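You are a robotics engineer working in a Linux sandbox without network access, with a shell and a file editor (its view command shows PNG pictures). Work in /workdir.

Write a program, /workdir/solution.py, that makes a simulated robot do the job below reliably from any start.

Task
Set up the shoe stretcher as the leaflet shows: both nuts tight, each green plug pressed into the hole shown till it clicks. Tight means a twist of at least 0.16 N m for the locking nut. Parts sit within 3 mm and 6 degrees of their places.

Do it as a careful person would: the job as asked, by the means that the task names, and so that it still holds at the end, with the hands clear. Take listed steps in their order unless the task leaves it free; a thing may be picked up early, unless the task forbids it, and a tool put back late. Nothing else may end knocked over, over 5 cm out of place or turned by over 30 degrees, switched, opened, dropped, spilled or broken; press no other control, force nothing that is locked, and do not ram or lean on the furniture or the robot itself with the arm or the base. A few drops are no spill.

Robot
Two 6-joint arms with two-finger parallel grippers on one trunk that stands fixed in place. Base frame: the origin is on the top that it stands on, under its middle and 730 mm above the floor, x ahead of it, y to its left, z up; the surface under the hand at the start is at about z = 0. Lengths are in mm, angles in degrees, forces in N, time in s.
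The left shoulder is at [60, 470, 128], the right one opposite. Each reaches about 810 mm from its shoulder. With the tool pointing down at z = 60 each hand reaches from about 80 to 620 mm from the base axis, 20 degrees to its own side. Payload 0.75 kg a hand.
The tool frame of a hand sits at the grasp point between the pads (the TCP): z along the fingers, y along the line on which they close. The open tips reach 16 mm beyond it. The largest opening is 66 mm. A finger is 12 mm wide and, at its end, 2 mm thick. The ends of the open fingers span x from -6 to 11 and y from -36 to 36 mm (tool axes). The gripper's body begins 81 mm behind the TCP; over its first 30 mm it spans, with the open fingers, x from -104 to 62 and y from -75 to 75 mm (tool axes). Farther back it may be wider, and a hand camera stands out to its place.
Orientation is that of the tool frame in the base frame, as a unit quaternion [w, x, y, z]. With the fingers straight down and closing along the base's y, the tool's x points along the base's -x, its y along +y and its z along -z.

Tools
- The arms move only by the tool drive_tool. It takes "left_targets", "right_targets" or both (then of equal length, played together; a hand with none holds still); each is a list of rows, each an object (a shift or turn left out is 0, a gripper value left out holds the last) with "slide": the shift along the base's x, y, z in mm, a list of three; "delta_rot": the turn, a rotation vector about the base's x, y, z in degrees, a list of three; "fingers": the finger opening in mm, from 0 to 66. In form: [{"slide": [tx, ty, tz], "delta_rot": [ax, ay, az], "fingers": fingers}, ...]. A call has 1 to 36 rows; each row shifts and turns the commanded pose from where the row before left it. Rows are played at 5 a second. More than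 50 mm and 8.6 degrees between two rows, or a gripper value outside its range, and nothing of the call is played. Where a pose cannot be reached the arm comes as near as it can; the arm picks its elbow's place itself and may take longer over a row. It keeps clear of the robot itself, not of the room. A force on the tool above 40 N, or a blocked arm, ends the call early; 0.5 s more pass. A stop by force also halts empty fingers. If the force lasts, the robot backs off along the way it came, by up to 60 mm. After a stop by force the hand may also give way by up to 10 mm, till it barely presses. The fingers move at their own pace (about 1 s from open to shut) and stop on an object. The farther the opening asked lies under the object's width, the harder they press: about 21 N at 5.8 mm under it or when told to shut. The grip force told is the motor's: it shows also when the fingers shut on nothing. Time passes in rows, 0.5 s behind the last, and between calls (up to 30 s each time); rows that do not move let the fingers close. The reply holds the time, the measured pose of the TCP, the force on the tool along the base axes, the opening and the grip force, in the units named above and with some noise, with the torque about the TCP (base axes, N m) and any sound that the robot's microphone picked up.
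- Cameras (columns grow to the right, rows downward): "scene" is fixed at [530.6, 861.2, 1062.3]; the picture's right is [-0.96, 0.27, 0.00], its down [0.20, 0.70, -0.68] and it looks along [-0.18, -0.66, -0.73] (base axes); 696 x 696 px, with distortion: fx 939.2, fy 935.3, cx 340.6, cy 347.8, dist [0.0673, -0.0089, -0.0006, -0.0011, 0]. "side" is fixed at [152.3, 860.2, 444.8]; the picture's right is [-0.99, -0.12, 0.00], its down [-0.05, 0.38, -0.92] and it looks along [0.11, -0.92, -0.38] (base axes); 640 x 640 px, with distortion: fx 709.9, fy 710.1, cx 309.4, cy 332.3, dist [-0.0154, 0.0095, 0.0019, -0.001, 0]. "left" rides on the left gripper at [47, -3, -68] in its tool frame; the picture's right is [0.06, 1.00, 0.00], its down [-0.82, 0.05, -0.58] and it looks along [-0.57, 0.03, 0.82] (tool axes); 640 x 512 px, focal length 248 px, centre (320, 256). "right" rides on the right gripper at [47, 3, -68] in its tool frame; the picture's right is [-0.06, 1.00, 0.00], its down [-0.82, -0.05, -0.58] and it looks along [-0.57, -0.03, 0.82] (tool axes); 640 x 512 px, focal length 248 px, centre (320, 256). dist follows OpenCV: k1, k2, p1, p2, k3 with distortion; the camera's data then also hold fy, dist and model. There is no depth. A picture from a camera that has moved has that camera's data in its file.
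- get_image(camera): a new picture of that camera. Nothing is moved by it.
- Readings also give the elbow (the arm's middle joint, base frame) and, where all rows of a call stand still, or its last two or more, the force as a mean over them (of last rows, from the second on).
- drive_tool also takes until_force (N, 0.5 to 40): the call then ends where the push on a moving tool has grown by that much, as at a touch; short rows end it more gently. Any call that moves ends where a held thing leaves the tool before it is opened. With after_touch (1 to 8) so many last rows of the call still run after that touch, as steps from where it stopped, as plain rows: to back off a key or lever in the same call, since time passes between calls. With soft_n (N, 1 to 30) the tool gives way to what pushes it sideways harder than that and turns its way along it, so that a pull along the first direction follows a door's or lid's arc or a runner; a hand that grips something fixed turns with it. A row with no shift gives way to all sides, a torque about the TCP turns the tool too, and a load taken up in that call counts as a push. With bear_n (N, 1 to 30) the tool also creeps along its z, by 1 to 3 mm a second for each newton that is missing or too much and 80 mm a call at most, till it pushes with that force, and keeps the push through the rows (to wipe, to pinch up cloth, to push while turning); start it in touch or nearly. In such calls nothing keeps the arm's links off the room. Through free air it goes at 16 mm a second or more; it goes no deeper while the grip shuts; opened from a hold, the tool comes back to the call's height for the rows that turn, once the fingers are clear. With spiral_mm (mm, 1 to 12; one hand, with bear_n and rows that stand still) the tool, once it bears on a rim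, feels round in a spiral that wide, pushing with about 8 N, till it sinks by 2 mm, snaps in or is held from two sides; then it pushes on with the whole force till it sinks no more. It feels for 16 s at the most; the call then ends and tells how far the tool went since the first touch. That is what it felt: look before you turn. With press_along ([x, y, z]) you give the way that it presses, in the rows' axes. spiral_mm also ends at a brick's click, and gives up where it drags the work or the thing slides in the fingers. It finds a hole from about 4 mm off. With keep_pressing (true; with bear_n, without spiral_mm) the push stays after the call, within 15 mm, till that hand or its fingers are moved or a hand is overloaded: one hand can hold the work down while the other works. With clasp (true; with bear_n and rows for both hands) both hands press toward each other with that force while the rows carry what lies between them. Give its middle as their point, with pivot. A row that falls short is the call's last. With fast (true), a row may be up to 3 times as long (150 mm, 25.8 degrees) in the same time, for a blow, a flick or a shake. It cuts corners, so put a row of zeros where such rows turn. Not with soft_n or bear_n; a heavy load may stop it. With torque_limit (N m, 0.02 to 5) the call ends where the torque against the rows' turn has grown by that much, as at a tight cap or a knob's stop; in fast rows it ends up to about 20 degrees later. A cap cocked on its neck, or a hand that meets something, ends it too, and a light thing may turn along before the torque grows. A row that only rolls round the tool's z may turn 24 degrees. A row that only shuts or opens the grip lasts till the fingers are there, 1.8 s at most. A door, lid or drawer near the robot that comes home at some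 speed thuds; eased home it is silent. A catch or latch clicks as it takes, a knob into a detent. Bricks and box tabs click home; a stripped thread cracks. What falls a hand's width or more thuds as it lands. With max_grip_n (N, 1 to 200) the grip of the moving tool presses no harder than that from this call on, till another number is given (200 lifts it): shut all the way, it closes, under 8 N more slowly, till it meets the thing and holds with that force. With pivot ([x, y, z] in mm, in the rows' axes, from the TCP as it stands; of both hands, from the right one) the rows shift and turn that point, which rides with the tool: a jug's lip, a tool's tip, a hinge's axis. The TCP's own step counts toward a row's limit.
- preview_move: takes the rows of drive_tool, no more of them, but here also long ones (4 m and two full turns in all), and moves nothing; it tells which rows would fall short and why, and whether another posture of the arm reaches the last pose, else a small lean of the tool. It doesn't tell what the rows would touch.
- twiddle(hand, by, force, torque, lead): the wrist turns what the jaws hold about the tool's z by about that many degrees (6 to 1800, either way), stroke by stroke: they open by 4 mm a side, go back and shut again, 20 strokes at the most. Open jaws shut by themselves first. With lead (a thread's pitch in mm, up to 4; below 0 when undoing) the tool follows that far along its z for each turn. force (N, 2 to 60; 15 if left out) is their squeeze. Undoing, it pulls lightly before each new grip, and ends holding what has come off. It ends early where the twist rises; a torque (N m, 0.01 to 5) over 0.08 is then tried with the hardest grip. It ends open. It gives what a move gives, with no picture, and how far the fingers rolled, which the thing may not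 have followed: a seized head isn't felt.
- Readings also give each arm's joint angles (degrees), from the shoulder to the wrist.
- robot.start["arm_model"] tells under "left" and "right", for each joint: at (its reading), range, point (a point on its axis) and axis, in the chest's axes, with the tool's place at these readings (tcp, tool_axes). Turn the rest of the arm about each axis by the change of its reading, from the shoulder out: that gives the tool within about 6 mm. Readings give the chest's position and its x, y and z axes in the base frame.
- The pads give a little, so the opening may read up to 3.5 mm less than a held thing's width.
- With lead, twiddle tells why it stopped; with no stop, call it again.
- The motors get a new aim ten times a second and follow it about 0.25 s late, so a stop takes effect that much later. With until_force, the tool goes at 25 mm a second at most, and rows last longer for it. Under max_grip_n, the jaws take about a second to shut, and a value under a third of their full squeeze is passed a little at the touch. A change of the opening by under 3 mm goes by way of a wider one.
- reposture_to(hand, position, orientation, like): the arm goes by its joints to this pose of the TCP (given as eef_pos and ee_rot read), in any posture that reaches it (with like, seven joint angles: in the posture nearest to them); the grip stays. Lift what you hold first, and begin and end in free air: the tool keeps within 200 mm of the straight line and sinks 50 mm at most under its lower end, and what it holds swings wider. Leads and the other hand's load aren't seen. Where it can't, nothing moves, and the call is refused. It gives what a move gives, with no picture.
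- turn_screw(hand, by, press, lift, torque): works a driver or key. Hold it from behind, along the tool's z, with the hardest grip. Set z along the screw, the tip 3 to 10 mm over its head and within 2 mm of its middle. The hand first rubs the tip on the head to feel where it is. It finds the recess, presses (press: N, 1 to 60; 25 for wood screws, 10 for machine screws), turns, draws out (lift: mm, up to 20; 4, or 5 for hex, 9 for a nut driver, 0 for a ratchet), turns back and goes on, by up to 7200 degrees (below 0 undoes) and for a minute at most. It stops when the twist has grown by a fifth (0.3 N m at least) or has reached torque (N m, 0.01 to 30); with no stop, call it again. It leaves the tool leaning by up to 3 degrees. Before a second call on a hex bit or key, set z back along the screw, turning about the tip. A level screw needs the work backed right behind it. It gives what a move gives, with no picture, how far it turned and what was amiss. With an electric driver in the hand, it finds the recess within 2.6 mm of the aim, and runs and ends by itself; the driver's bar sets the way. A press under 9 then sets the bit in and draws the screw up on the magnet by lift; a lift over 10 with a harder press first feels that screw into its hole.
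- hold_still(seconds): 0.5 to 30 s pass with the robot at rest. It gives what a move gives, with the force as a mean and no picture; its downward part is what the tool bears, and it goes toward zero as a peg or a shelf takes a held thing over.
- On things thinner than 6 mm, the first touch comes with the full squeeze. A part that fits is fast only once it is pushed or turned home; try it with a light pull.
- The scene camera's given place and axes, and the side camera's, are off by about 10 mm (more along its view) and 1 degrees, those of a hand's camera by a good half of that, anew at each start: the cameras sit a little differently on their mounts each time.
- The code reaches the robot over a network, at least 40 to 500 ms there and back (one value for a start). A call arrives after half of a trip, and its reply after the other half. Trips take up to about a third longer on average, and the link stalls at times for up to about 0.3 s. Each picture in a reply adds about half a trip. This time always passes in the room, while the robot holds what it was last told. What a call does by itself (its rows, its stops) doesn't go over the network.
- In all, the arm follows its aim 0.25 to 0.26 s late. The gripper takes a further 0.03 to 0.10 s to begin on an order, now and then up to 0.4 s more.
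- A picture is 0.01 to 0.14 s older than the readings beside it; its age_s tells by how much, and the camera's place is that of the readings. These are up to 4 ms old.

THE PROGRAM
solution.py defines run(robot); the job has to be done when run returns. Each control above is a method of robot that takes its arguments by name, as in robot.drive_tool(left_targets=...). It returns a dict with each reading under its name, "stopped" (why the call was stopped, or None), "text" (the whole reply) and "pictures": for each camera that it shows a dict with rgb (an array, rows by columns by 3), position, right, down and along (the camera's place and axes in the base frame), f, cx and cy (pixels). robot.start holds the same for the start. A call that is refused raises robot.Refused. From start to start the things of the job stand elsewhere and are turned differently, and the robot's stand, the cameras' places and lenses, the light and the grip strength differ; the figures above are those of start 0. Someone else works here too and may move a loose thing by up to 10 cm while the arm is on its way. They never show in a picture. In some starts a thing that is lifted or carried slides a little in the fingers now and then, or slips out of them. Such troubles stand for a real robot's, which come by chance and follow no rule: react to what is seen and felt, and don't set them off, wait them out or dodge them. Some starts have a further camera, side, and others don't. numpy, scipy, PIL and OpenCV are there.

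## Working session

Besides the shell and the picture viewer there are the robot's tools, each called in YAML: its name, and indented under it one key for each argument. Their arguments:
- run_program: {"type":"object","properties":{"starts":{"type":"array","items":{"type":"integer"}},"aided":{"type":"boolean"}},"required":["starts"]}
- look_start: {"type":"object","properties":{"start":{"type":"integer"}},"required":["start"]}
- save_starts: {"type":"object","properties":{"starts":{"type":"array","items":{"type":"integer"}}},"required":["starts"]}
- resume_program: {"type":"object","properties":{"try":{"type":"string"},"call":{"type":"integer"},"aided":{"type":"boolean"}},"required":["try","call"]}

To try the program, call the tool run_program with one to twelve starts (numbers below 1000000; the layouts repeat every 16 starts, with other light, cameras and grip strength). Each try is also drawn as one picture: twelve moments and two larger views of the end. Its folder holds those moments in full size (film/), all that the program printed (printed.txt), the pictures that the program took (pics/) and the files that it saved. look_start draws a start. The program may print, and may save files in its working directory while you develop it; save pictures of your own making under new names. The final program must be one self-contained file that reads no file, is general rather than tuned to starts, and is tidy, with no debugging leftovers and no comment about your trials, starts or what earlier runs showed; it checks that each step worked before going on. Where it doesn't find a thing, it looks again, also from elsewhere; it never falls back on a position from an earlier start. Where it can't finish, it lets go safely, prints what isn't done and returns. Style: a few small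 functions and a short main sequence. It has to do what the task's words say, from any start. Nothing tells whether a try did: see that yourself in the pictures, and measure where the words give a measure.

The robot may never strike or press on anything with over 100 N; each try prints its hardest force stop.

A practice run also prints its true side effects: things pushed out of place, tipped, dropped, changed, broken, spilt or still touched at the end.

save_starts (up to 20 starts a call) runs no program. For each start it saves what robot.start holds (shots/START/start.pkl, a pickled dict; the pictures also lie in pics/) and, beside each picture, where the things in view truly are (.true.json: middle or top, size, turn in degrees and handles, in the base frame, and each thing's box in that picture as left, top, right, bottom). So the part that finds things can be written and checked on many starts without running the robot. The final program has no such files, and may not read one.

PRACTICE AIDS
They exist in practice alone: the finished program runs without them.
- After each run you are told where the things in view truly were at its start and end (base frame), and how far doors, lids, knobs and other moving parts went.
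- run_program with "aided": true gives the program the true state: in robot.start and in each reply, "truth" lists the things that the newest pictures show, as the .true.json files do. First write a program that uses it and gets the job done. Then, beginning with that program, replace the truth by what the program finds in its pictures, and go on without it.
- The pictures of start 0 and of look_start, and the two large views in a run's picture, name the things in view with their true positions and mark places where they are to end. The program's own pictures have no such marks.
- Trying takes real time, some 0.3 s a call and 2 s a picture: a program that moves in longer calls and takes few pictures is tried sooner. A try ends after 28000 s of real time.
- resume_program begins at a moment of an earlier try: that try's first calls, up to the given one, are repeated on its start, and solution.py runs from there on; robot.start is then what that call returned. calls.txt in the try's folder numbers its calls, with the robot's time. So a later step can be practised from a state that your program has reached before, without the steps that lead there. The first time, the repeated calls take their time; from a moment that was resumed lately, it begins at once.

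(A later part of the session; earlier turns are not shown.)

```bash
cd /workdir && cat src/g_plan.py
```

```text
# ---------------------------------------------------------------- choosing arms, grasps and places to regrasp

REGRASP, TIPS = 7, shift(3.5, 0, 16.3)


def plate(x0, x1, half, z):
    return [(x, y, z) for x in np.linspace(x0, x1, 4) for y in np.linspace(-half, half, int(half / 8) + 2)]


FINGER = np.vstack([FINGER_EDGE, along_edges([Solid(FINGER_PIECES[0])], 6), *FINGER_PIECES[1:]])
HAND_BODY = np.vstack([plate(-30, 30, 75, -81), plate(-91, -54, 22, -85), plate(-111, -105, 22, -105),
                       plate(30, 62, 10, -62), circle(45, -170, 10), circle(45, -240, 10)])


def hand_points(opening):
    return np.vstack([(FINGER + [0, opening / 2, 0]) * [1, side, 1] for side in (1, -1)] + [HAND_BODY])


def hand_at(x, y, z, yaw=0, lean=0):
    """The tool pointing down with its camera toward the robot, then leaning and turned by so many degrees."""
    return shift(x, y, z) @ turn(Z, yaw) @ turn(Y, -lean) @ DOWN


def leaning_tools(point, held):
    """Poses that put a pose that rides with the tool at a point, upright or leaning, and their leans."""
    ways = list(itertools.product(range(0, 360, 15), range(-24, 25, 2)))
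    return np.array([hand_at(*point, yaw, lean) for yaw, lean in ways]) @ inv(held), np.array(ways)[:, 1]


def disc(radius):
    return cv2.getStructuringElement(cv2.MORPH_ELLIPSE, (radius + 1, radius + 1))


class Terrain:
    """The heights of the furniture, the parts, the leaflet, the walls, and the robot's own trunk and feet.
    The leaflet counts as standing `brush` mm farther back."""
    MARGINS = (0, 2, 4, 8, 14)

    def __init__(self, things, base, brush=0):
        x, y = np.moveaxis(GRID, -1, 0)
        leaflet_stand = np.minimum(1.4 * (x - brush - 168), 280) * (x - brush > 188) * (abs(y - 30) < 290)
        heights = np.maximum(heights_with(things), leaflet_stand)
        heights[(x > 380) | (y < -630)] = 900
        x, y = np.moveaxis((GRID - base[:2, 3]) @ base[:2, :2], -1, 0)
        self.from_feet = np.hypot(x - 60, abs(y) - 470)
        heights[self.from_feet < 97] = 84
        heights[self.from_feet < 55] = 165
        heights[np.hypot(x, y) < 50] = 900
        self.heights = [cv2.dilate(heights.astype(np.float32), disc(margin)) for margin in self.MARGINS]

    def room(self, points):
        """About how far each point is from everything, a rail on the side wall included, up to the widest margin."""
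        cells = cells_of(points)
        room = np.max([np.minimum(points[..., 2] - heights[cells], margin)
                       for heights, margin in zip(self.heights, self.MARGINS)], 0)
        return np.minimum(room, np.maximum(points[..., 1] - RAIL[0] - 17, RAIL[1] - 60 - points[..., 2]))

    def level_spots(self, radius):
        """In each strip of the table, the middle of the widest level area, if it has at least this radius.
        Wide areas, which are for the wooden blocks, keep off the bare wood, where those are hard to see."""
        level = cv2.morphologyEx(self.heights[0], cv2.MORPH_GRADIENT, disc(2)) == 0
        level &= (FLOOR > 0) | (abs(GRID[..., 1]) < 190) | (radius < 35)
        free = 2 * cv2.distanceTransform(level.astype(np.uint8), cv2.DIST_L2, 3)
        usable = (abs(GRID[..., 0] + 55) < 185) & (self.heights[0] < 20)
        free = np.minimum(free, radius + 25) * usable - abs(GRID[..., 0]) / 100
        strips = [free * (abs(GRID[..., 1] - y) < 35) for y in range(-350, 351, 70)]
        return [np.dstack([GRID, FLOOR]).reshape(-1, 3)[strip.argmax()] for strip in strips if strip.max() > radius]


def strain(arm, tools, opening, terrain, elbow, rise=0):
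    """How awkward each of the tool's poses is, counting the way in along the fingers and a rise from it.

    The arm is steadier with its elbow bent by at least so much, and poses near those of its mishaps count as worse.
    What is out of reach or would touch is infinite."""
    shape, tools = tools.shape[:-2], tools.reshape(-1, 4, 4)
    costs = np.full(len(tools), np.inf)
    index = np.flatnonzero((tools[:, 2, 2] < -0.55) & (abs(tools[:, 2, 1]) < 0.65))
    raised = tools.copy()
    raised[:, 2, 3] = np.maximum(tools[:, 2, 3] + rise, 100)
    for way in (raised, tools @ shift(z=-40), tools) if len(index) else ():
        angles = arm.angles_for(way[index])
        inside = (angles > [-150, -95, 28, -120, 22, -163]) & (angles < [91, 64, 165, 120, 120, 163])
        inside = inside.all(1) & (arm.rail_room(angles) > 15)
        index, angles = index[inside], angles[inside]
        if not len(index):
            break
    if len(index):
        points = hand_points(opening)
        placed = apply(tools[index], points)
        room = terrain.room(placed) + np.interp(points[:, 2], [-80, -30, 10], [-3, 1, 3])
        from_feet = np.where(placed[..., 2] < 90, terrain.from_feet[cells_of(placed)], np.inf).min(1)
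        lean, list_ = np.degrees(np.arccos(np.minimum(-tools[index, 2, 2], 1))), np.degrees(tools[index, 2, 1])
        shortfalls = [(elbow - angles[:, 2]) / 14, (40 - angles[:, 4]) / 12, abs(angles[:, 5]) / 300,
                      lean / 28, abs(list_) / 8, (125 - from_feet) / 6]
        costs[index] = (np.maximum(shortfalls, 0) ** 2).sum(0) + (np.maximum(10 - room, 0) ** 2).sum(1) / 150
        costs[index[room.min(1) < 3.5]] = np.inf
    for count, mishap in enumerate(arm.mishaps, 1):
        costs += 3 * count * np.exp(-(((tools - mishap) / (1, 1, 1, 70)) ** 2).sum((1, 2)))
    return costs.reshape(shape)


def least_strain(arms, tools, opening, terrain, elbow, extra=0):
    """The arm that best takes one of the tool's poses, and how awkward each of them is for it."""
    costs = [strain(arm, tools, opening, terrain, elbow) + extra for arm in arms]
    return min(zip(arms, costs), key=lambda choice: choice[1].min())


def grasps_of(kind, grip):
    """The tool's poses in the part's frame: a row for each way to hold it, with the turns that its symmetry allows."""
    ways = itertools.product([0] if kind.round else [0, 180], np.arange(-180, 180, 7.5 if kind.round else 5))
    holds = np.array([turn(Y, lean) @ turn(Z, yaw) @ DOWN @ shift(-3.5, 0, grip.overlap - 16.3) for yaw, lean in ways])
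    turns = np.array([turn(Z, angle) for angle in (range(0, 360, 15) if kind.round else [0])])
    grasps = shift(*grip.point) @ swing(Y, grip.across) @ turns @ holds[:, None]
    return grasps[[apply(inv(row[0]), kind.points)[:, 2].min() > -52 for row in grasps]]


class Goal:
    """Where a part belongs: in the bed's frame, or in that of the part at another goal. On its way down it meets
    the first edge `clear` mm above that place, and is caught `caught` mm above it."""

    def __init__(self, kind, local, clear=2, caught=0, anchor=None):
        self.kind, self.local, self.clear, self.caught, self.anchor = kind, local, clear, caught, anchor
        self.thing, self.turned, self.tries, self.done = None, 0, 0, False

    @property
    def pose(self):
        return self.anchor.thing.pose @ self.local if self.anchor else self.local

    def level(self):
        """The part at this goal, from now on taken to stand level and at the goal's height."""
        off = twist_of(inv(self.pose) @ self.thing.pose) * [1, 1, 0, 0, 0, 1]
        self.thing.take(Thing(self.kind, self.pose @ from_twist(off)))
        return self.thing

    def near(self, thing):
        return np.linalg.norm(thing.middle - apply(self.pose, self.kind.middle)) < 30

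    def holds(self, thing):
        off = twist_of(inv(self.pose) @ thing.pose)
        if self.kind.round:
            lean = angle_between(thing.pose[:3, 2], self.pose[:3, 2])
            return np.linalg.norm(off[:2]) < 3 and -10 < off[2] < 9 and lean < 15
        return np.linalg.norm(off[:2]) < 2.7 and abs(off[2]) < 2.7 and np.linalg.norm(off[3:]) < 4


def rests(kind, terrain, ups):
    """Poses in which a part can be set down on the table, with one of these axes up."""
    ways = [(up, yaw) for up in ups
            for yaw in range(0, 360, 30 if not kind.round else 360 if abs(up[2]) > 0.99 else 45)]
    return [kind.resting(*way, spot) for spot in terrain.level_spots(kind.size / 2 + 12) for way in ways]


def unhandiness(kind, grasps):
    """How badly each grasp lets the camera watch the part on its way into its place."""
    lean = np.degrees(np.arctan2(grasps[:, 2, 0], -grasps[:, 2, 2]))
    return np.where(abs(lean) < (31 if kind.round else 41), ((lean - kind.lean) / 20) ** 2, np.inf)


def onward_costs(costs):
    """The least cost of getting from each place to the first one, given the costs by place, arm and way to hold."""
    onward = np.r_[0, np.full(len(costs) - 1, np.inf)]
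    for _ in range(3):
        holding = (costs + onward[:, None, None]).min(0)
        onward[1:] = (costs[1:] + holding).min((1, 2)) + REGRASP
    return onward


def plan(arms, thing, goal, terrain):
    """The next move that brings a part nearer to its goal: the arm, the grip, the grasp, and where to put the part.
    It is set down on the way where it must change hands or be turned over."""
    kind = thing.kind
    grasps = [grasps_of(kind, grip) for grip in kind.grips]
    grips, ways = [grip for grip, rows in zip(kind.grips, grasps) for _ in rows], np.concatenate(grasps)

    def costs_at(T, elbow, rise=0):
        return np.array([np.concatenate([
            strain(arm, T @ rows, grip.width + 7 if rise else grip.opening, terrain, elbow, rise) + grip.cost / 2
            for grip, rows in zip(kind.grips, grasps)]) for arm in arms])

    here = costs_at(thing.pose, 45)
    unhandy = unhandiness(kind, ways[:, 0])[:, None] if goal.caught else 0
    places, costs = [goal.pose], [costs_at(shift(z=6) @ goal.pose, 62, goal.clear) + unhandy]
    if (here.min(2) + costs[0].min(2)).min() > REGRASP and np.isfinite(here.min()):
        toppled = angle_between(thing.pose[2, :3], goal.pose[2, :3]) > 30
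        as_it_lies = max(kind.ups[1:], key=lambda up: up @ thing.pose[2, :3])
        ups = kind.ups[:3] if kind.round else kind.ups[:2] + [as_it_lies] if toppled else [Z]
        places += rests(kind, terrain, ups)
        costs += [costs_at(T, 50) for T in places[1:]]
    each = np.min(costs, 3)
    totals = here.min(2) + each + onward_costs(each)[:, None, None]
    if np.isfinite(totals.min()):
        place, arm, way = np.unravel_index(totals.argmin(), totals.shape)
        grasp = ways[way, here[arm, way].argmin()]
        PLANNED[:] = [totals.min(), here[arm, way].min(), each[place, arm, way], np.degrees(np.arctan2(ways[way, 0, 2, 0], -ways[way, 0, 2, 2])), kind.grips.index(grips[way])]  #D
        target = copy.copy(goal) if place == 0 else Goal(kind, places[place])
        target.local = target.local @ ways[way, costs[place][arm, way].argmin()] @ inv(grasp)
        return arms[arm], grips[way], grasp, target
PLANNED = []  #D


def pushes(arms, thing, others):
    """The ways for the shut fingertips to push a part toward free space: the cost, the arm, its pose and its stroke.
    The part may graze its neighbours, but its core must not run into them."""
    around, amid = (Terrain(things, arms[0].base, 6) for things in (others, [*others, thing]))
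    kind, skin = thing.kind, apply(thing.pose, thing.kind.skin)
    core = apply(thing.pose, kind.skin - 7 * (kind.skin - kind.middle) / np.ptp(kind.skin, axis=0))
    angles = heading(thing.pose[:3, 0]) + np.arange(0, 360, 15 if kind.round else 45)
    heights = skin[:, 2].min() + np.array([7, 14] if kind.round else [7, 14, 21, 28])
    for angle, height, length in itertools.product(angles, heights, 15 + kind.size * np.array([0.05, 0.15, 0.35])):
        way, run_up = turn(Z, angle)[:3, 0], 10 + kind.size / 8
        blocked = (around.room(core + np.linspace(0, length, 6)[:, None, None] * way) < 0).mean(1)
        if blocked.max() > blocked[0] + 0.01:
            continue
        crowded = (14 - around.room(skin + 14 * Z + length * way)).mean()
        remote = np.sum((((thing.middle + length * way)[:2] + (40, 0)) / (150, 400)) ** 4)
        behind = skin[abs((skin - thing.middle) @ np.cross(Z, way)) < 10]
        start = thing.middle - way * (run_up + ((thing.middle - behind) @ way).max())
        tools, stroke = leaning_tools((*start[:2], height), TIPS)[0], way * (run_up + length)
        for arm in arms:
            on_the_way = [strain(arm, shift(*share * stroke) @ tools, 0, around, 45) for share in (0.33, 0.67, 1)]
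            costs = strain(arm, tools, 0, amid, 45) + np.max(on_the_way, 0)
            if np.isfinite(costs.min()):
                yield costs.min() + 3 * crowded + remote + (height - heights[0]) / 7, arm, tools[costs.argmin()], stroke
```

```bash
cd /workdir && cat src/h_work.py
```

```text
# ---------------------------------------------------------------- moving about and looking

SURVEY = np.array([
    [(-130, 40, 0, -12), (80, 120, 0, 12), (60, 350, -20, -8), (-140, 360, 10, -12), (0, 460, 0, -12)],
    [(-200, 220, -110, -12), (-120, 60, -140, -12), (60, 160, -160, -12), (160, 430, -110, -12), (-70, 490, -110, 0)]])


class Bench:
    """The two arms, and the parts as they were last seen."""

    def __init__(self, robot):
        self.arms, self.things, self.busy = [Arm(robot, "left", 1), Arm(robot, "right", -1)], [], None
        self.landmarks, self.lost, self.scatter, self.random = BED + BOARD, None, 0, np.random.default_rng(0)

    @property
    def blocks(self):
        return [thing for thing in self.things if not thing.kind.round]

    def others(self, thing):
        return [other for other in self.things if other is not thing]

    def terrain(self, without=None):
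        return Terrain(self.others(without), self.arms[0].base)

    def park(self, arm):
        self.travel(arm, arm.base @ hand_at(300, 470 * arm.side, 260))

    def travel(self, arm, goal, opening=None):
        """Rise, cross over at the least height that clears everything, and come down to the goal."""
        if self.busy not in (None, arm):
            self.park(self.busy)
        self.busy, arm.wanted = arm, goal
        terrain, points = self.terrain(), hand_points(max(arm.opening, opening or 0))
        if arm.held:
            points = np.vstack([points, apply(arm.held.pose, arm.held.kind.skin)])
        near = np.linalg.norm(difference(arm.tool, goal)) < 60
        routes = []
        for level in (0, 72, 90, 112, 140, 180, 230)[0 if near else 1:]:
            rises = [max(0, level - apply(T, points)[:, 2].min()) for T in (arm.tool, goal)]
            ends = [shift(z=rise) @ T for rise, T in zip(rises, (arm.tool, goal))]
            rows = np.linspace(*arm.angles_for(np.array(ends)), 30)
            path = np.array([arm.tool_at(angles, arm.errors) for angles in rows])
            room = np.minimum(terrain.room(apply(path, points)).min(1), arm.rail_room(rows))
            lack = np.clip((7 if near else 13) - room, 0, 20)
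            routes.append(((lack ** 2).sum() + level / 10, rises, ends))
        _, rises, ends = min(routes, key=lambda route: route[0])
        if _ > 100: note("      TIGHT ROUTE %.0f" % _, np.round(rises), arm.tool[:3, 3].round(), goal[:3, 3].round())  #D
        stopped = rises[0] > 2 and arm.line(ends[0])
        stopped = stopped or arm.swing_to(ends[1], fingers=opening) or rises[1] > 2 and arm.line(goal)
        if stopped:
            raise Trouble(stopped)

    def look(self, arm, landmarks=None):
        """A picture whose pose is known from the landmarks in it. If the bed has slid on the board, it alone counts."""
        screens = [(thing.kind.body, thing.pose) for thing in self.things]
        if arm.held:
            screens.append((arm.held.kind.body, arm.tool @ arm.held.pose))
        picture = arm.picture()
        before = picture.camera  #D
        fit = first = arm.locate(picture, landmarks or self.landmarks, screens)
        for size in (2, 6):
            if fit.support < 0.5 and fit.count > 100:
                note("      relocate %.2f %d" % (fit.support, fit.count))  #D
                arm.doubt(size)
                fit = arm.locate(picture, BED, screens)
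        if not landmarks and first.support < 0.5 and fit.support > 0.7 and fit.count > 100:
            note("      BED ALONE")  #D
            self.landmarks = BED
        looked(arm, picture, fit, before)  #D
        picture.located = fit.support > 0.5
        return picture

    def view(self, arm, tool, landmarks=None):
        self.travel(arm, tool, 66)
        return self.look(arm, landmarks)

    def calibrate(self):
        """Find the bed with each arm, and learn from it what the arm's readings are worth."""
        for arm in self.arms:
            arm.line(shift(z=max(0, 250 - arm.tool[2, 3])) @ arm.tool, fingers=66)
            arm.swing_to(hand_at(300, 470 * arm.side, 260))
        for arm in self.arms:
            for x, y, yaw in ((300, 110, 0), (340, 60, -30), (260, 200, 30), (300, 110, 60)):
                arm.swing_to(hand_at(x, y * arm.side, 290, yaw * arm.side, -8))
                picture = arm.picture()
                if arm.find_mount(picture) and arm.find_bed(picture):
                    break
            else:
                raise Trouble(f"the {arm.name} hand does not find the bed")
            for x, y, z, yaw, lean in ((-70, 60, 170, 50, 10), (-20, 130, 160, -70, -10), (-20, 170, 170, -170, 10)):
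                arm.swing_to(hand_at(x, y * arm.side, z, yaw * arm.side, lean))
                self.look(arm)
            arm.swing_to(arm.base @ hand_at(300, 470 * arm.side, 260))

    def viewpoints(self, points):
        """For each point the arm that gets highest over it, and its pose; those of the busy arm first."""
        terrain, drops, chosen = self.terrain(), np.arange(0, 100, 15), []
        for x, y, yaw, lean in points:
            tools = np.array([hand_at(x, y, 260 - drop, yaw, lean) for drop in drops])
            arm, costs = least_strain(self.arms, tools, 66, terrain, 35, drops / 15)
            chosen += [(arm, tools[costs.argmin()])] * int(np.isfinite(costs.min()))
        return sorted(chosen, key=lambda choice: (choice[0] is not self.busy, choice[0].side))

    def find_missing(self, pictures, caution, thorough):
        """Note the missing parts that show in the pictures; if thorough, also small parts that lie on blocks."""
        for kinds in FAMILIES:
            if missing(kinds, self.things):
                search(kinds, pictures, self.things, caution, thorough)
            if missing(kinds, self.things) and thorough and kinds[0].round:
                search(kinds, pictures, self.things, caution, under=self.blocks)

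    def survey(self):
        """Look from more and more places till all the parts are known: over the place of a lost part, over the whole
        table, and from its far side. Each survey looks from other places than the one before."""
        pictures, lost, self.lost = [], self.lost, None
        rounds = [np.r_[points, points * (1, -1, -1, 1)] + self.scatter * self.random.uniform(-1, 1, (10, 4))
                  for points in SURVEY]
        self.scatter = np.array([30, 30, 25, 0])
        if lost:
            x, y = np.clip(lost.middle[:2], (-150, -450), (90, 450))
            rounds.insert(0, [(x - 20, y, 0, 0), (x + 20, y, -150 * np.sign(y), 0)])
        for number, points in enumerate(rounds):
            for arm, tool in self.viewpoints(points):
                with contextlib.suppress(Trouble):
                    pictures.append(self.view(arm, tool))
            if lost and pictures and not number:
                again = lost.fitted(pictures, (3, 3, 3, 4, 4, 4), (10, 6, 4, 2.5), self.things)
                self.things += [again] * bool(again.support > 0.85)
            self.find_missing(pictures, caution=0.17 * (points is not rounds[-1]), thorough=bool(lost or number))
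            note("  survey", number, [(t.kind.name, *t.middle.round().tolist(), int(t.tilt), round(float(t.support), 2)) for t in self.things if not lost or t.kind is lost.kind])  #D
            if not any(missing(kinds, self.things) for kinds in FAMILIES):
                break

    def update(self, thing, found):
        """Note where a part is now, or forget it if it is not there."""
        tell("   ", thing, found)  #D
        if not found.seen:
            self.things, self.lost = self.others(thing), thing
            raise Trouble(f"the {thing.kind.name} is not where it was")
        thing.take(found)

    def refit(self, thing, pictures, spread, reaches):
        """Note where the pictures show a part: all of them together or, if they disagree, the first that shows it."""
        for some in [pictures, *zip(pictures)]:
            if (found := thing.fitted(some, spread, reaches, self.others(thing))).seen:
                break
        self.update(thing, found)

    def close_views(self, thing, count):
        """Close pictures of a part, from sides that are free and far apart."""
        terrain, distance = self.terrain(thing), 160 + thing.kind.size / 4
        ways = np.array(list(itertools.product(range(0, 360, 20), (40, 25), (-10, 0, 10, 20), (0, 70))))
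        tools = np.array([shift(*thing.middle) @ turn(Z, yaw) @ turn(Y, -slant) @ shift(z=distance + farther)
                          @ turn(Y, slant - lean) @ DOWN @ shift(-47, 0, 68) for yaw, slant, lean, farther in ways])
        sights = thing.middle + np.linspace(0.12, 0.8, 12)[:, None] * (apply(tools, [(47, 0, -68)]) - thing.middle)
        extra = 20 * (terrain.room(sights).min(1) < 3) + (40 - ways[:, 1]) / 4 + ways[:, 3] / 8
        arm, costs = least_strain(self.arms, shift(z=-15) @ tools, 66, terrain, 35, extra)
        yaws, chosen = np.radians(ways[:, 0]), []
        while len(chosen) < count and np.isfinite(costs.min()):
            chosen.append(costs.argmin())
            costs = costs + 30 * np.maximum(np.cos(yaws - yaws[chosen[-1]]) + 0.3, 0) ** 2
        if not chosen:
            raise Trouble(f"the {thing.kind.name} is out of reach")
        chosen.sort(key=lambda k: arm.angles_for(tools[k])[5] * -np.sign(arm.angles[5]))
        return [self.view(arm, tools[k], BED if abs(thing.middle[:2]).max() < 130 else None) for k in chosen]

    def inspect(self, thing):
        """Look closely at a part from several sides, to tell how it lies."""
        if not thing.kind.round:
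            return self.refit(thing, self.close_views(thing, 2), (4, 4, 4, 4, 4, 4), (12, 7, 4, 2.5))
        ground = heights_with(self.blocks)[cells_of(thing.middle)]
        place = np.r_[thing.middle[:2], min(ground, thing.middle[2] - 5)]
        self.update(thing, way_of_lying(thing.kind, self.close_views(thing, 3), place, self.others(thing)))


# ---------------------------------------------------------------- handling the parts

THREAD, NUT_GRIP = 2160, NUTS.grips[0]
PECKS = [(0, 0), (0, 0), (1.4, 0), (-1.4, 0), (0, 1.4), (0, -1.4)]


def pick(bench, thing, arm, grip, grasp):
    """Grip the part and lift it a little."""
    kind = thing.kind
    bench.travel(arm, thing.pose @ grasp @ shift(z=-45), grip.opening)
    arm.doubt()
    for back in (15, 0):
        before = thing.pose
        bench.refit(thing, [bench.look(arm)], (4, 4, 1, 1.5, 1.5, 4), (12, 7, 4, 2.5))
        if np.linalg.norm(difference(before, thing.pose)) > 10:
            raise Trouble(f"the {kind.name} has moved")
        arm.settle(np.eye(4), thing.pose @ grasp @ shift(z=-back), 1.2 + back / 5)
    note("    at", difference(thing.pose @ grasp, arm.tool).round(1))  #D
    arm.grip(0)
    note("    shut", difference(thing.pose @ grasp, arm.tool).round(1), state(arm))  #D
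    if not -4.5 < arm.opening - grip.width < 2.5:
        arm.grip(grip.opening)
        raise Trouble(f"the grip missed the {kind.name}")
    bench.things.remove(thing)
    for each in bench.arms:
        each.clicked = False
    held = inv(arm.tool) @ thing.pose
    arm.held = Thing(kind, shift(y=-apply(held, grip.point)[1]) @ held)
    if arm.line(shift(z=25) @ arm.tool, 0.5):
        raise Trouble(f"the {kind.name} does not come along")


def push(bench, thing):
    """Push a part that cannot be gripped gently toward free space. It has to be found again afterwards.
    The more has gone wrong with it, the more the choice of the push is varied."""
    if ways := list(pushes(bench.arms, thing, bench.others(thing))):
        variety = 2 * sum(len(arm.mishaps) for arm in bench.arms)
        _, arm, tool, stroke = min(ways, key=lambda way: way[0] + variety * bench.random.random())
        note("  push", thing.kind.name, arm.name, round(_, 1), thing.middle.round(), stroke.round(), "z", tool[:3, 2].round(2), "y", tool[:3, 1].round(2))  #D
        bench.travel(arm, tool @ shift(z=-45), 0)
        arm.grip(0)
        bench.look(arm)
        if arm.settle(np.eye(4), tool):
            bench.things, bench.lost = bench.others(thing), Thing(thing.kind, shift(*stroke / 2) @ thing.pose)
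            arm.line(shift(*stroke) @ tool, 0.12, until_force=20)
            note("    pushed", difference(shift(*stroke) @ tool, arm.tool).round(1), state(arm))  #D
            arm.line(shift(*-8 * unit(stroke)) @ arm.tool @ shift(z=-8), 0.3)


def aim(bench, arm, goal):
    """Look at the held part and at where it is to go. Returns whether both were seen."""
    if not arm.holding:
        raise Trouble(f"the {arm.held.kind.name} slipped out")
    picture = bench.look(arm, BED if goal.caught else None)
    in_hand = copy.copy(picture)
    in_hand.camera = arm.mount
    held = arm.held.fitted([in_hand], (1, 0.5, 1, 1, 2, 1), (5, 3, 2.5))
    slid = arm.held.fitted([in_hand], (3, 1, 3, 2, 6, 2), (14, 8, 4, 2.5))
    held = slid if slid.support > held.support + 0.03 else held
    tell_held(arm, picture, goal, held)  #D
    seen = held.seen or held.kind is NUTS and held.support > 0.4
    if seen:
        arm.held = held
    if goal.anchor:
        carried = Thing(held.kind, picture.camera @ inv(arm.mount) @ arm.held.pose)
        still = goal.anchor.level().fitted([picture], (1.5, 1.5, 1, 0.3, 0.3, 0.7), (6, 4, 2.5), [carried])
        pushed = goal.anchor.level().fitted([picture], (4, 4, 1, 0.3, 0.3, 2), (14, 8, 4, 2.5), [carried])
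        block = max(still, pushed, key=lambda fit: fit.support)
        if block.seen:
            bench.update(goal.anchor.thing, block)
        return seen and block.seen
    return seen and picture.located or not goal.caught


def lifts_block(bench, arm, block):
    """Whether the held plug has stuck in its hole, so that the block has risen with the hand."""
    picture, carried = bench.look(arm, BED), Thing(PLUGS, arm.tool @ arm.held.pose)
    risen = [Thing(block.kind, shift(z=z) @ block.pose) for z in (0, 8, 16)]
    found = max((guess.fitted([picture], (2, 2, 3, 4, 4, 2), (12, 7, 4, 2.5), [carried]) for guess in risen),
                key=lambda fit: fit.support)
    note("    risen? %.1f sup %.2f" % (found.middle[2] - block.middle[2], found.support), versus(found))  #D
    return found.support > 0.45 and found.middle[2] - block.middle[2] > 4.5


def seat(bench, arm, goal):
    """Lower the held part until the goal has caught it; where it meets an edge, lift it and aim again."""
    bench.travel(arm, shift(z=goal.clear + 20) @ goal.pose @ inv(arm.held.pose))
    arm.doubt()
    doubts = 0
    for offset in PECKS:
        seen, gap = aim(bench, arm, goal), np.inf
        if arm.settle(arm.held.pose, shift(z=goal.clear + 7) @ goal.pose, 2.5) and (aim(bench, arm, goal) or seen):
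            gap = arm.lower(arm.held.pose, shift(*offset) @ goal.pose, goal.caught, 12)
            note("    peck", offset, "gap %.1f" % gap, state(arm))  #D
            if gap < goal.caught + 1.5 or not goal.caught or goal.anchor and arm.clicked:
                if goal.caught and not goal.kind.round:
                    arm.line(goal.pose @ inv(arm.held.pose), 0.25)
                    note("    down", difference(goal.pose, arm.tool @ arm.held.pose).round(1), state(arm))  #D
                return
        doubts += gap > goal.clear + 4
        arm.line(shift(z=goal.clear + 16 - (arm.tool @ arm.held.pose - goal.pose)[2, 3]) @ arm.tool, 0.4)
        if goal.anchor and lifts_block(bench, arm, goal.anchor.thing):
            arm.lower(arm.held.pose, goal.pose, goal.caught, 12)
            return
        if doubts > 1:
            break
    raise Trouble(f"the {goal.kind.name} does not go in")


def release(bench, arm, goal):
    """Let go, draw back, and see where the part has come to rest."""
    thing, arm.held = Thing(goal.kind, goal.pose), None
    bench.things.append(thing)
    arm.grip(arm.opening + 9)
    arm.line(arm.tool @ shift(z=-40), 0.5)
    arm.grip(66)
    bench.refit(thing, [bench.look(arm, BED if goal.caught else None)], (2, 2, 3, 2, 2, 3), (12, 7, 4, 2.5))
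    return thing


def recover(bench):
    """Bring the busy arm clear, and set down whatever it still holds."""
    arm = bench.busy
    if arm.held:
        arm.grip(0)
    if arm.held and arm.holding:
        kind, terrain = arm.held.kind, bench.terrain()
        places = np.array(rests(kind, terrain, kind.ups[:3]))
        costs = strain(arm, places @ inv(arm.held.pose), arm.opening + 12, terrain, 45)
        goal = Goal(kind, places[np.argmin(costs + REGRASP * (1 - places[:, 2, 2]))])
        seat(bench, arm, goal)
        release(bench, arm, goal)
        return
    if arm.held:
        bench.lost, arm.held = Thing(arm.held.kind, arm.tool @ arm.held.pose), None
    if arm.tool[2, 3] < 150:
        arm.line(arm.tool @ shift(z=-40), 0.5)
    arm.rest()


def stroke_length(turned):
    """Until the thread has surely caught, the strokes are short, so that they do not lever the nut off its stud."""
    return 70 if turned < 300 else 315


def turn_nut(arm, turned):
    """Turn the nut on from so many degrees: quickly and lightly gripped, but near the thread's end in small steps
    with the hardest grip. Returns whether it has come tight."""
    length = stroke_length(turned)
    end, quick = arm.roll + length, min(THREAD - 40 - turned, length)
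    if quick > 20:
        arm.grip(0, 10)
        if abs(arm.opening - NUT_GRIP.width) > 4:
            raise Trouble("the grip missed the locking nut")
        arm.spin(quick, min(length / 8, 15), bear=turned < THREAD / 3)
        note("      spun", arm.tool[:3, 3].round(1), "twist %.2f" % arm.twist, state(arm))  #D
    if quick < length / 2:
        arm.grip(0)
        while arm.roll < end - 3:
            arm.spin(3 if arm.twist < 0.15 else 1, 3)
            note("      final", "spin %.1f lag %.1f twist %.2f" % (arm.angles[5], arm.side * (arm.angles - arm.aim)[5], arm.twist), arm.tool[:3, 3].round(1), state(arm))  #D
            if arm.twist > max(0.3, 0.0125 * arm.squeeze):
                return True
    return False


def straddle(bench, goal):
    """Bring the open fingers around the nut. Returns the arm, the wrist's axis in the tool's frame, and its pose."""
    tools, leans = leaning_tools(apply(goal.pose, (0, 0, 12)), shift(z=12))
    terrain = bench.terrain(goal.thing)
    arm, costs = least_strain(bench.arms, shift(z=-6) @ tools, NUT_GRIP.opening, terrain, 30, (leans / 3) ** 2)
    tool = tools[costs.argmin()]
    tool = tool @ turn(Z, arm.side * arm.angles_for(tool)[5])
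    note("  tighten", arm.name, "lean", leans[costs.argmin()], arm.angles_for(tool).round())  #D
    for roll in (-160, 0):
        bench.travel(arm, tool @ shift(z=-30) @ turn(Z, roll), NUT_GRIP.opening)
        arm.doubt()
        bench.look(arm, BED)
    axis = inv(from_twist(arm.errors[12:18]))
    arm.settle(axis, tool, 3)
    return arm, axis, tool


def tighten(bench, goal):
    """Run the nut down its thread stroke by stroke, until it is tight and is seen to sit on the heel block."""
    arm, axis, tool = straddle(bench, goal)
    for _ in range(16):
        arm.spin(arm.side * arm.aim[5] - stroke_length(goal.turned) / 2, 23.5)
        bench.look(arm, BED)
        arm.steady(axis, shift(z=-7 * min(goal.turned / THREAD, 1)) @ tool)
        note("    stroke", round(goal.turned), versus(goal.thing))  #D
        start = arm.roll
        try:
            tight = turn_nut(arm, goal.turned)
        finally:
            goal.turned += arm.roll - start
            arm.grip(NUT_GRIP.opening)
        if tight:
            note("    turned", round(goal.turned))  #D
            arm.line(arm.tool @ shift(z=-35))
            picture = bench.look(arm, BED)
            nut = Thing(NUTS, shift(z=-5) @ goal.pose).fitted([picture], (0.5, 0.5, 3, 1, 1, 1), (8, 4, 2.5))
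            tell("   ", goal.thing, nut)  #D
            if nut.pose[2, 3] < goal.pose[2, 3] - 3.5:
                return
            break
    raise Trouble("the locking nut does not come tight")


def press(bench, goal):
    """Press the plug all the way home with the nearly shut fingertips; it clicks on the way."""
    for again in range(3):
        tools, leans = leaning_tools(apply(goal.pose, (0, 0, 21.3)), TIPS)
        arm, costs = least_strain(bench.arms, tools, 6, bench.terrain(goal.thing), 55, (leans / 6) ** 2)
        tool = tools[costs.argmin()]
        bench.travel(arm, shift(z=30) @ tool, 50)
        check(bench, goal, [bench.look(arm, BED)])
        top = pose(tool[:3, :3], apply(goal.pose, (0, 0, 21.3)))
        arm.grip(6)
        arm.settle(TIPS, shift(z=10) @ top, 2.5)
        gap = arm.lower(TIPS, top, -8, 25)
        note("    pressed", [a.clicked for a in bench.arms], "gap %.1f" % gap)  #D
        arm.line(shift(z=30) @ arm.tool, 0.5)
        arm.grip(50)
        check(bench, goal, [bench.look(arm, BED)])
        if any(each.clicked for each in bench.arms) or again and gap < 0.5:
            return
    raise Trouble("the plug does not click")


def check(bench, goal, pictures):
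    """See that a plug stands in its hole, and where its block is."""
    bench.refit(goal.anchor.level(), pictures, (1.5, 1.5, 0.7, 0.3, 0.3, 0.7), (6, 4, 2.5))
    bench.refit(goal.thing, pictures, (1.5, 1.5, 2, 2, 2, 1), (7, 4, 2.5))
    note("    plug at", twist_of(inv(goal.pose) @ goal.thing.pose).round(1)[:3])  #D
    if not goal.holds(goal.thing):
        raise Trouble("the plug is not in its hole")
```

```bash
cd /workdir && cat src/i_main.py && cat src/f_find.py
```

```text
# ---------------------------------------------------------------- the job

def leaflet():
    """The goals in the leaflet's order: heel blocks, nuts, toe blocks, plugs."""
    stations = ((72, PALE_BLOCKS), (-72, DARK_BLOCKS))
    heels = [Goal(blocks[0], shift(95, y, 40), 54, 32) for y, blocks in stations]
    nuts = [Goal(NUTS, shift(95, y, 87), 7, 2.5) for y, _ in stations]
    toes, plugs = [], []
    for y, blocks in stations:
        for kind, length, bulge in ((blocks[1], 140, -np.sign(y)), (blocks[2], 120, np.sign(y))):
            toes.append(Goal(kind, shift(10, y + 9 * bulge, 40), 8, 3))
            plugs.append(Goal(PLUGS, shift(*toe_holes(length, bulge)[int(bulge > 0)]) @ shift(z=-7), 7, 3.5, toes[-1]))
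    return heels + nuts[::-1] + toes + plugs[::-1]


def next_move(bench, thing, goal, loose):
    """Plan the part's next move; where there is no other way, the fingers may brush loose neighbours."""
    for brush in (0, 3, 6):
        others = [Thing(other.kind, shift(*brush * unit((other.middle - thing.middle)[:2])) @ other.pose)
                  if other in loose else other for other in bench.others(thing)]
        if move := plan(bench.arms, thing, goal, Terrain(others, bench.arms[0].base, brush)):
            return move


def bring(bench, thing, goal, loose):
    """Carry the part one move nearer to its goal. Returns the part as it is seen afterwards."""
    for _ in range(2):
        if move := next_move(bench, thing, goal, loose):
            arm, grip, grasp, target = move
            note("  move t%.0f" % SPY[0].t, goal.kind.name, arm.name, np.round(PLANNED, 1), thing.middle.round(), "->", target.pose[:3, 3].round(), "tilt %.0f" % thing.tilt)  #D
            pick(bench, thing, arm, grip, grasp)
            goal.turned = 0
            seat(bench, arm, target)
            return release(bench, arm, target)
        bench.inspect(thing)
    push(bench, thing)
    raise Trouble(f"the {thing.kind.name} cannot be gripped")


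def advance(bench, goal, goals):
    """Take the next step toward a goal: find its part, carry it one move nearer, and make it fast once it is there."""
    goal.thing, goal.done = None, False
    loose = [thing for thing in bench.things if all(thing is not other.thing for other in goals)]
    parts = [thing for thing in loose if thing.kind is goal.kind]
    if bench.lost or not parts:
        return bench.survey()
    thing = max(parts, key=lambda part: (goal.near(part), part.middle[1] * goal.pose[1, 3]))
    if not goal.holds(thing) and (goal.kind.round or goal.near(thing) or thing.tilt > 30):
        bench.inspect(thing)
    if not goal.holds(thing):
        thing = bring(bench, thing, goal, loose)
    if goal.holds(thing):
        goal.thing = thing
        if goal.kind.round:
            (tighten if goal.kind is NUTS else press)(bench, goal)
        goal.done = True
        note("GOAL", goal.kind.name, "t%.0f" % SPY[0].t)  #D
        for arm in bench.arms:
            arm.mishaps.clear()


def still_open(bench, goals):
    """The goals from the first one on that is not met."""
    def met(goal):
        return goal.done and goal.thing in bench.things and goal.holds(goal.thing)

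    return list(itertools.dropwhile(met, goals))


def achieve(bench, goals):
    """Work through the goals in their order. After any trouble the hand lets go and draws back before it goes on."""
    troubled = False
    while remaining := still_open(bench, goals):
        goal = remaining[0]
        goal.tries += 1
        if goal.tries > 24:
            raise Trouble(f"the {goal.kind.name} cannot be fitted")
        try:
            if troubled:
                recover(bench)
                troubled = False
                if (touched := (goal.anchor or goal).thing) in bench.things:
                    bench.inspect(touched)
            else:
                checkpoint(bench, goals)  #D
                advance(bench, goal, goals)
        except Trouble as trouble:
            note("  TROUBLE", trouble)  #D
            print("Trying again:", trouble)
            troubled = True
            bench.busy.mishaps.append(bench.busy.wanted)


def review(bench, goals):
    """Look once more at each plug and its block."""
    note("REVIEW t%.0f" % SPY[0].t)  #D
    for goal in goals[::-1]:
        if goal.anchor:
            with contextlib.suppress(Trouble):
                check(bench, goal, bench.close_views(goal.thing, 1))


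def stand_clear(bench):
    """Let go safely of whatever is held, and take the hand away."""
    for step in (recover, recover, lambda bench: bench.park(bench.busy)) if bench.busy else ():
        with contextlib.suppress(Trouble):
            step(bench)


def run(robot):
    robot = Spy(robot)  #D
    if RESUME and robot.start["time_s"] > 1:  #D
        return dev_resume(robot)  #D
    bench, goals = Bench(robot), leaflet()
    try:
        bench.calibrate()
        bench.survey()
        achieve(bench, goals)
        review(bench, goals)
        achieve(bench, goals)
    except Exception as trouble:  # whatever went wrong, the hand must still let go safely
        note(traceback.format_exc())  #D
        print("Giving up:", trouble)
    stand_clear(bench)
    remaining = [goal.kind.name for goal in still_open(bench, goals)]
    print("Not done: " + ", ".join(remaining) if remaining else "The shoe stretcher is set up.")
    note("END t%.0f cpu %.0f" % (SPY[0].t, time.process_time()), remaining)  #D


# ---------------------------------------------------------------- finding the parts

class Grip:
    """A way to pinch a part: at a point where it is so wide `across`, with the fingers opened so far around it and
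    their tips passing the point by `overlap`. `cost` tells how much less handy it is than the best way."""

    def __init__(self, point, width, opening, overlap, cost=0, across=Y):
        self.point, self.width, self.opening = point, width, opening
        self.overlap, self.cost, self.across = overlap, cost, across


class Kind:
    """A kind of part. `looks` are the colour that gives it away, its body's tint, how much of that it shows at least,
    and the least support at which it counts as seen. `lean` is the tool's lean that shows it best when it is held."""

    def __init__(self, name, shape, looks, grips, count=1, lean=0):
        self.name, self.shape, self.body, self.count, self.round = name, shape, shape[0], count, count > 1
        self.sign, self.tint, self.least, self.needed = looks
        self.grips, self.lean = grips, lean
        self.skin = along_edges([piece for piece in shape if piece.planes is not None], 4)
        self.points = np.vstack([piece.points for piece in shape])
        self.middle = (self.body.points.min(0) + self.body.points.max(0)) / 2
        self.size = np.ptp(self.body.points, axis=0).max()
        on_end = X if self.middle[0] > -10 else -X
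        self.ups = [turn(Y, angle)[:3, 2] for angle in (0, 90, 180, 45, 135)] if self.round else [Z, on_end, Y, -Y, -Z]

    def resting(self, up, yaw, place):
        """The pose in which it lies on a place."""
        T = turn(Z, yaw) @ swing(up, Z) @ shift(*-self.middle)
        return shift(*place) @ shift(z=-apply(T, self.points)[:, 2].min()) @ T


class Thing:
    """A part of some kind at some pose. `support` tells how well it fits the pictures that it was last seen in."""

    def __init__(self, kind, pose, support=0.0, edges=0):
        self.kind, self.pose, self.support, self.middle = kind, pose, support, apply(pose, kind.middle)
        self.seen, self.score = support > kind.needed, (support - kind.needed) * edges
        self.tilt = angle_between(pose[:3, 2], Z)

    def take(self, other):
        """Take over the pose and the support of another view of this part."""
        vars(self).update(vars(other))

    def fitted(self, pictures, spread, reaches, others=()):
        """The part as the pictures show it, if it is off by about so many mm and degrees and others may hide it."""
        kind, about = self.kind, shift(*self.middle)
        sights = [Sight(picture, kind.shape, inv(picture.camera) @ about, inv(about) @ self.pose,
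                        [(other.kind.body, inv(picture.camera) @ other.pose) for other in others], 250)
                  for picture in pictures]
        fit = Fit(sights, spread_of(*spread), reaches)
        found = about @ fit.correction @ inv(about) @ self.pose
        inner = apply(found, kind.middle + 0.7 * (kind.body.points - kind.middle))
        pixels = [picture.project(inner) for picture in pictures]
        colours = np.vstack([picture.sample(uv)[picture.clear(uv)] for picture, uv in zip(pictures, pixels)])
        coloured = len(colours) > 0 and np.percentile(traits(colours) @ kind.tint, 60) > kind.least
        return Thing(kind, found, fit.support if coloured and fit.count > 15 else 0.0, fit.count)

    def squared(self):
        """The same round part with its y axis level, and upright, on its side or upside down if it nearly is."""
        tilt = 90 * round(self.tilt / 90) if abs(self.tilt - 90 * round(self.tilt / 90)) < 7 else self.tilt
        yaw = heading(self.pose[:3, 2]) if tilt % 180 else 0
        square = shift(*self.middle) @ turn(Z, yaw) @ turn(Y, tilt) @ shift(*-self.kind.middle)
        return Thing(self.kind, square, self.support)

    def covers(self, point, margin):
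        """Whether a point lies over or under the part."""
        corners = apply(self.pose, self.kind.points)[:, :2].astype(np.float32)
        return cv2.pointPolygonTest(cv2.convexHull(corners), tuple(map(float, point[:2])), True) > -margin


def heel_kind(wood, tint, least):
    grips = [Grip((0, 0, 18), 52, 66, 8), Grip((0, 0, 28), 51, 59, 6, 2), Grip((0, 0, 31), 50, 59, 5, 5),
             Grip((-18, 0, 20), 40, 56, 8, 0, Z), Grip((-16, 0, 20), 40, 48, -3, 6, Z)]
    return Kind(f"{wood} heel block", heel_shape(tint), (tint, tint, least, 0.6), grips)


def toe_kind(wood, tint, least, length, bulge):
    x = -0.43 * length
    grips = [Grip((x, 18.5 * bulge, 26), 37.5, 56, 6), Grip((x, 18.2 * bulge, 31), 37, 45, 5, 2),
             Grip((-63, 18.5 * bulge, 19.5), 39, 58, 6, 0, Z), Grip((-63, 18.5 * bulge, 19.5), 39, 48, 0, 6, Z),
             Grip((x, 18.5 * bulge, 8), 37.5, 48, 6, 6), Grip((-0.23 * length, 17.8 * bulge, 33), 35.5, 44, 5, 14),
             Grip((-0.65 * length, 18 * bulge, 24), 36, 44, 5, 14)]
    name = f"{'long' if length > 130 else 'short'} {wood} toe block"
    return Kind(name, toe_shape(length, bulge, tint), (tint, tint, least, 0.7), grips)


PALE_BLOCKS, DARK_BLOCKS = ([heel_kind(*wood), toe_kind(*wood, 140, -side), toe_kind(*wood, 120, side)]
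                            for wood, side in ((("pale", PALE, 0.015), 1), (("dark", RED, 0.115), -1)))
NUTS = Kind("locking nut", NUT, (BRASS, GREY, -0.06, 0.5),
            [Grip((0, 0, 10), 29, 44, 5), Grip((0, 0, 10), 29, 37, 4, 2)], count=2)
PLUGS = Kind("plug", PLUG, (GREEN, GREEN, 0.12, 0.72),
             [Grip((0, 0, 13.5), 20, 35, 3.5), Grip((0, 0, 13.5), 20, 27, 3, 2)], count=4, lean=-15)
FAMILIES = [DARK_BLOCKS, PALE_BLOCKS, [PLUGS], [NUTS]]
WEDGES = [piece.points for piece in BED if piece.tint == YELLOW and piece.points[:, 2].max() > 45]


def heights_with(things):
    """The heights of the furniture and of these parts, over the grid."""
    heights = FLOOR
    for thing in things:
        points, layers = apply(thing.pose, thing.kind.skin), np.zeros_like(FLOOR)
        for level in np.linspace(points[:, 2].min(), points[:, 2].max() - 2, 12):
            cells = np.transpose(cells_of(points[points[:, 2] >= level])[::-1]).astype(np.int32)
            cv2.fillConvexPoly(layers, cv2.convexHull(cells), level + 2)
        heights = np.maximum(heights, layers)
    return heights


def patches(kind, pictures, things, heights):
    """Places where the kind's sign stands out, other than on the known things; the clearest first."""
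    places = np.dstack([GRID, heights])[60:330]
    cells = places + (10 if kind.round else 22) * Z
    known = WEDGES + [apply(thing.pose, thing.kind.points) for thing in things]
    contrast = np.zeros(cells.shape[:2])
    for picture in pictures:
        free = copy.copy(picture)
        clouds = [apply(inv(picture.camera), cloud) for cloud in known]
        free.fingers = picture.fingers | picture.covered([cloud for cloud in clouds if cloud[:, 2].min() > 0], 2)
        pixels = free.project(cells)
        seen = (free.clear(pixels) & (unit(cells - free.camera[:3, 3])[..., 2] < -0.55)).astype(np.float32)
        level = np.zeros_like(seen)
        level[seen > 0] = traits(free.sample(pixels)[seen > 0]) @ kind.sign
        near, wide = (cv2.GaussianBlur(level, (0, 0), k) / (cv2.GaussianBlur(seen, (0, 0), k) + 0.05)
                      for k in np.array([1, 2.5]) * (3 if kind.round else 6))
        contrast = np.maximum(contrast, (near - wide) * seen)
    peaks = (contrast > 0.012) & (contrast == cv2.dilate(contrast, np.ones((13, 13))))
    return places[peaks][np.argsort(-contrast[peaks])]


def guesses(kind, ups, picture, place):
    """For each way to lie, the part near the place whose outline best fits the colours."""
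    steps = np.linspace(-1, 1, 17) * max(0.4 * kind.size, 14)
    offsets = np.array(list(itertools.product(steps, steps, [0])))
    width = 0.05 * kind.size * picture.f / np.linalg.norm(place - picture.camera[:3, 3]) + 1
    for up in ups:
        for yaw in range(0, 360, 12 if not kind.round else 360 if abs(up[2]) > 0.99 else 30):
            T = kind.resting(up, yaw, place)
            points, normals, tints = outline(picture, kind.shape, inv(picture.camera) @ T, most=60)
            if len(points) < 10:
                yield Thing(kind, T)
                continue
            pixels = picture.project(apply(T, points) + offsets[:, None])
            change = traits(picture.sample(pixels - width * normals)) - traits(picture.sample(pixels + width * normals))
            change = np.where(tints.any(1), (change * tints).sum(2) / 0.04, np.minimum(abs(change[..., 3]), 0.6))
            score = (np.clip(change, -0.5, 1) * picture.clear(pixels)).mean(1)
            yield Thing(kind, shift(*offsets[score.argmax()]) @ T, score.max())


def views_of(place, radius, pictures):
    """The pictures that show most of a place, the best first."""
    def worth(picture):
        shown = picture.clear(picture.project(np.vstack([circle(k * radius, 15) for k in (0.4, 1)]) + place)).mean()
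        sight = picture.camera[:3, 3] - place
        return shown ** 2 * max(unit(sight)[2], 0) * 300 / np.linalg.norm(sight)

    return [picture for picture in sorted(pictures, key=worth, reverse=True) if worth(picture) > 0.15]


def credit(fit):
    """A fit's support, but less if it is a toppled block or if it reaches into the ground."""
    points = apply(fit.pose, fit.kind.points)
    sunk = FLOOR[cells_of(points)].min() - points[:, 2].min()
    return fit.support - (not fit.kind.round) * (0.06 * (fit.tilt > 30) + 0.01 * max(sunk - 7, 0))


def best_fit(kinds, pictures, place, thorough):
    """The part at the place that best fits the pictures, of any of the kinds; if thorough, also a toppled block."""
    fits = []
    for kind in kinds:
        count, reaches = {PLUGS: 12, NUTS: 2}.get(kind, 3), (6, 4, 2.5) if kind.round else (10, 6, 4, 2.5)
        for up in kind.ups[:5 if thorough or kind.round else 1]:
            likely = sorted(guesses(kind, [up], pictures[0], place), key=lambda guess: -guess.support)[:count]
            fits += [guess.fitted(pictures, (8, 8, 6, 10, 10, 10), reaches) for guess in likely]
    TRIED.append((place, fits))  #D
    return max((fit for fit in fits if fit.covers(place, 5)), default=Thing(kinds[0], np.eye(4)), key=credit)


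def way_of_lying(kind, pictures, place, others):
    """The round part near the place, lying in the way that best fits close pictures from several sides.
    It rests on the place, unless the pictures together show it clearly higher or lower."""
    fits = [[guess.fitted([picture], (3, 3, 1.5, 8, 8, 8), (6, 4, 2.5), others)
             for guess in guesses(kind, kind.ups, picture, place)] for picture in pictures]
    TRIED.append((place, list(zip(*fits))))  #D
    best = max(zip(*fits), key=lambda same: sum(fit.score for fit in same))
    lying = max(best, key=lambda fit: fit.score)
    between = Thing(kind, shift(*np.mean([fit.middle for fit in best], 0) - lying.middle) @ lying.pose)
    sunk = between.fitted(pictures, (4, 4, 8, 3, 3, 3), (14, 8, 4, 2.5), others)
    note("      sunk %.2f %.2f" % (lying.support, sunk.support), (sunk.middle - lying.middle).round(1))  #D
    return (sunk if sunk.seen and abs(sunk.middle - lying.middle)[2] > 4.5 else lying).squared()


def missing(kinds, things):
    return [kind for kind in kinds if sum(thing.kind is kind for thing in things) < kind.count]


def search(kinds, pictures, things, caution, thorough=False, under=()):
    """Add to the things those of the kinds that are still missing and show in the pictures, also on the parts `under`.
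    A doubtful find counts if it has so much more support than it needs."""
    def vacant(point, margin):
        return not any(thing.covers(point, margin) for thing in things if thing not in under)

    known, doubtful = [thing for thing in things if thing not in under], []
    for place in patches(kinds[0], pictures, known, heights_with(under))[:25]:
        views = views_of(place, 0.6 * max(kind.size for kind in kinds), pictures)[:2]
        if missing(kinds, things) and views and vacant(place, 5):
            best = best_fit(missing(kinds, things), views, place, thorough)
            if best.seen and vacant(best.middle, 0):
                (things if best.support > 0.82 else doubtful).append(best)
    for thing in sorted(doubtful, key=lambda thing: -thing.support):
        if missing([thing.kind], things) and vacant(thing.middle, 0) and thing.support > thing.kind.needed + caution:
            things.append(thing)
TRIED = []  #D
```

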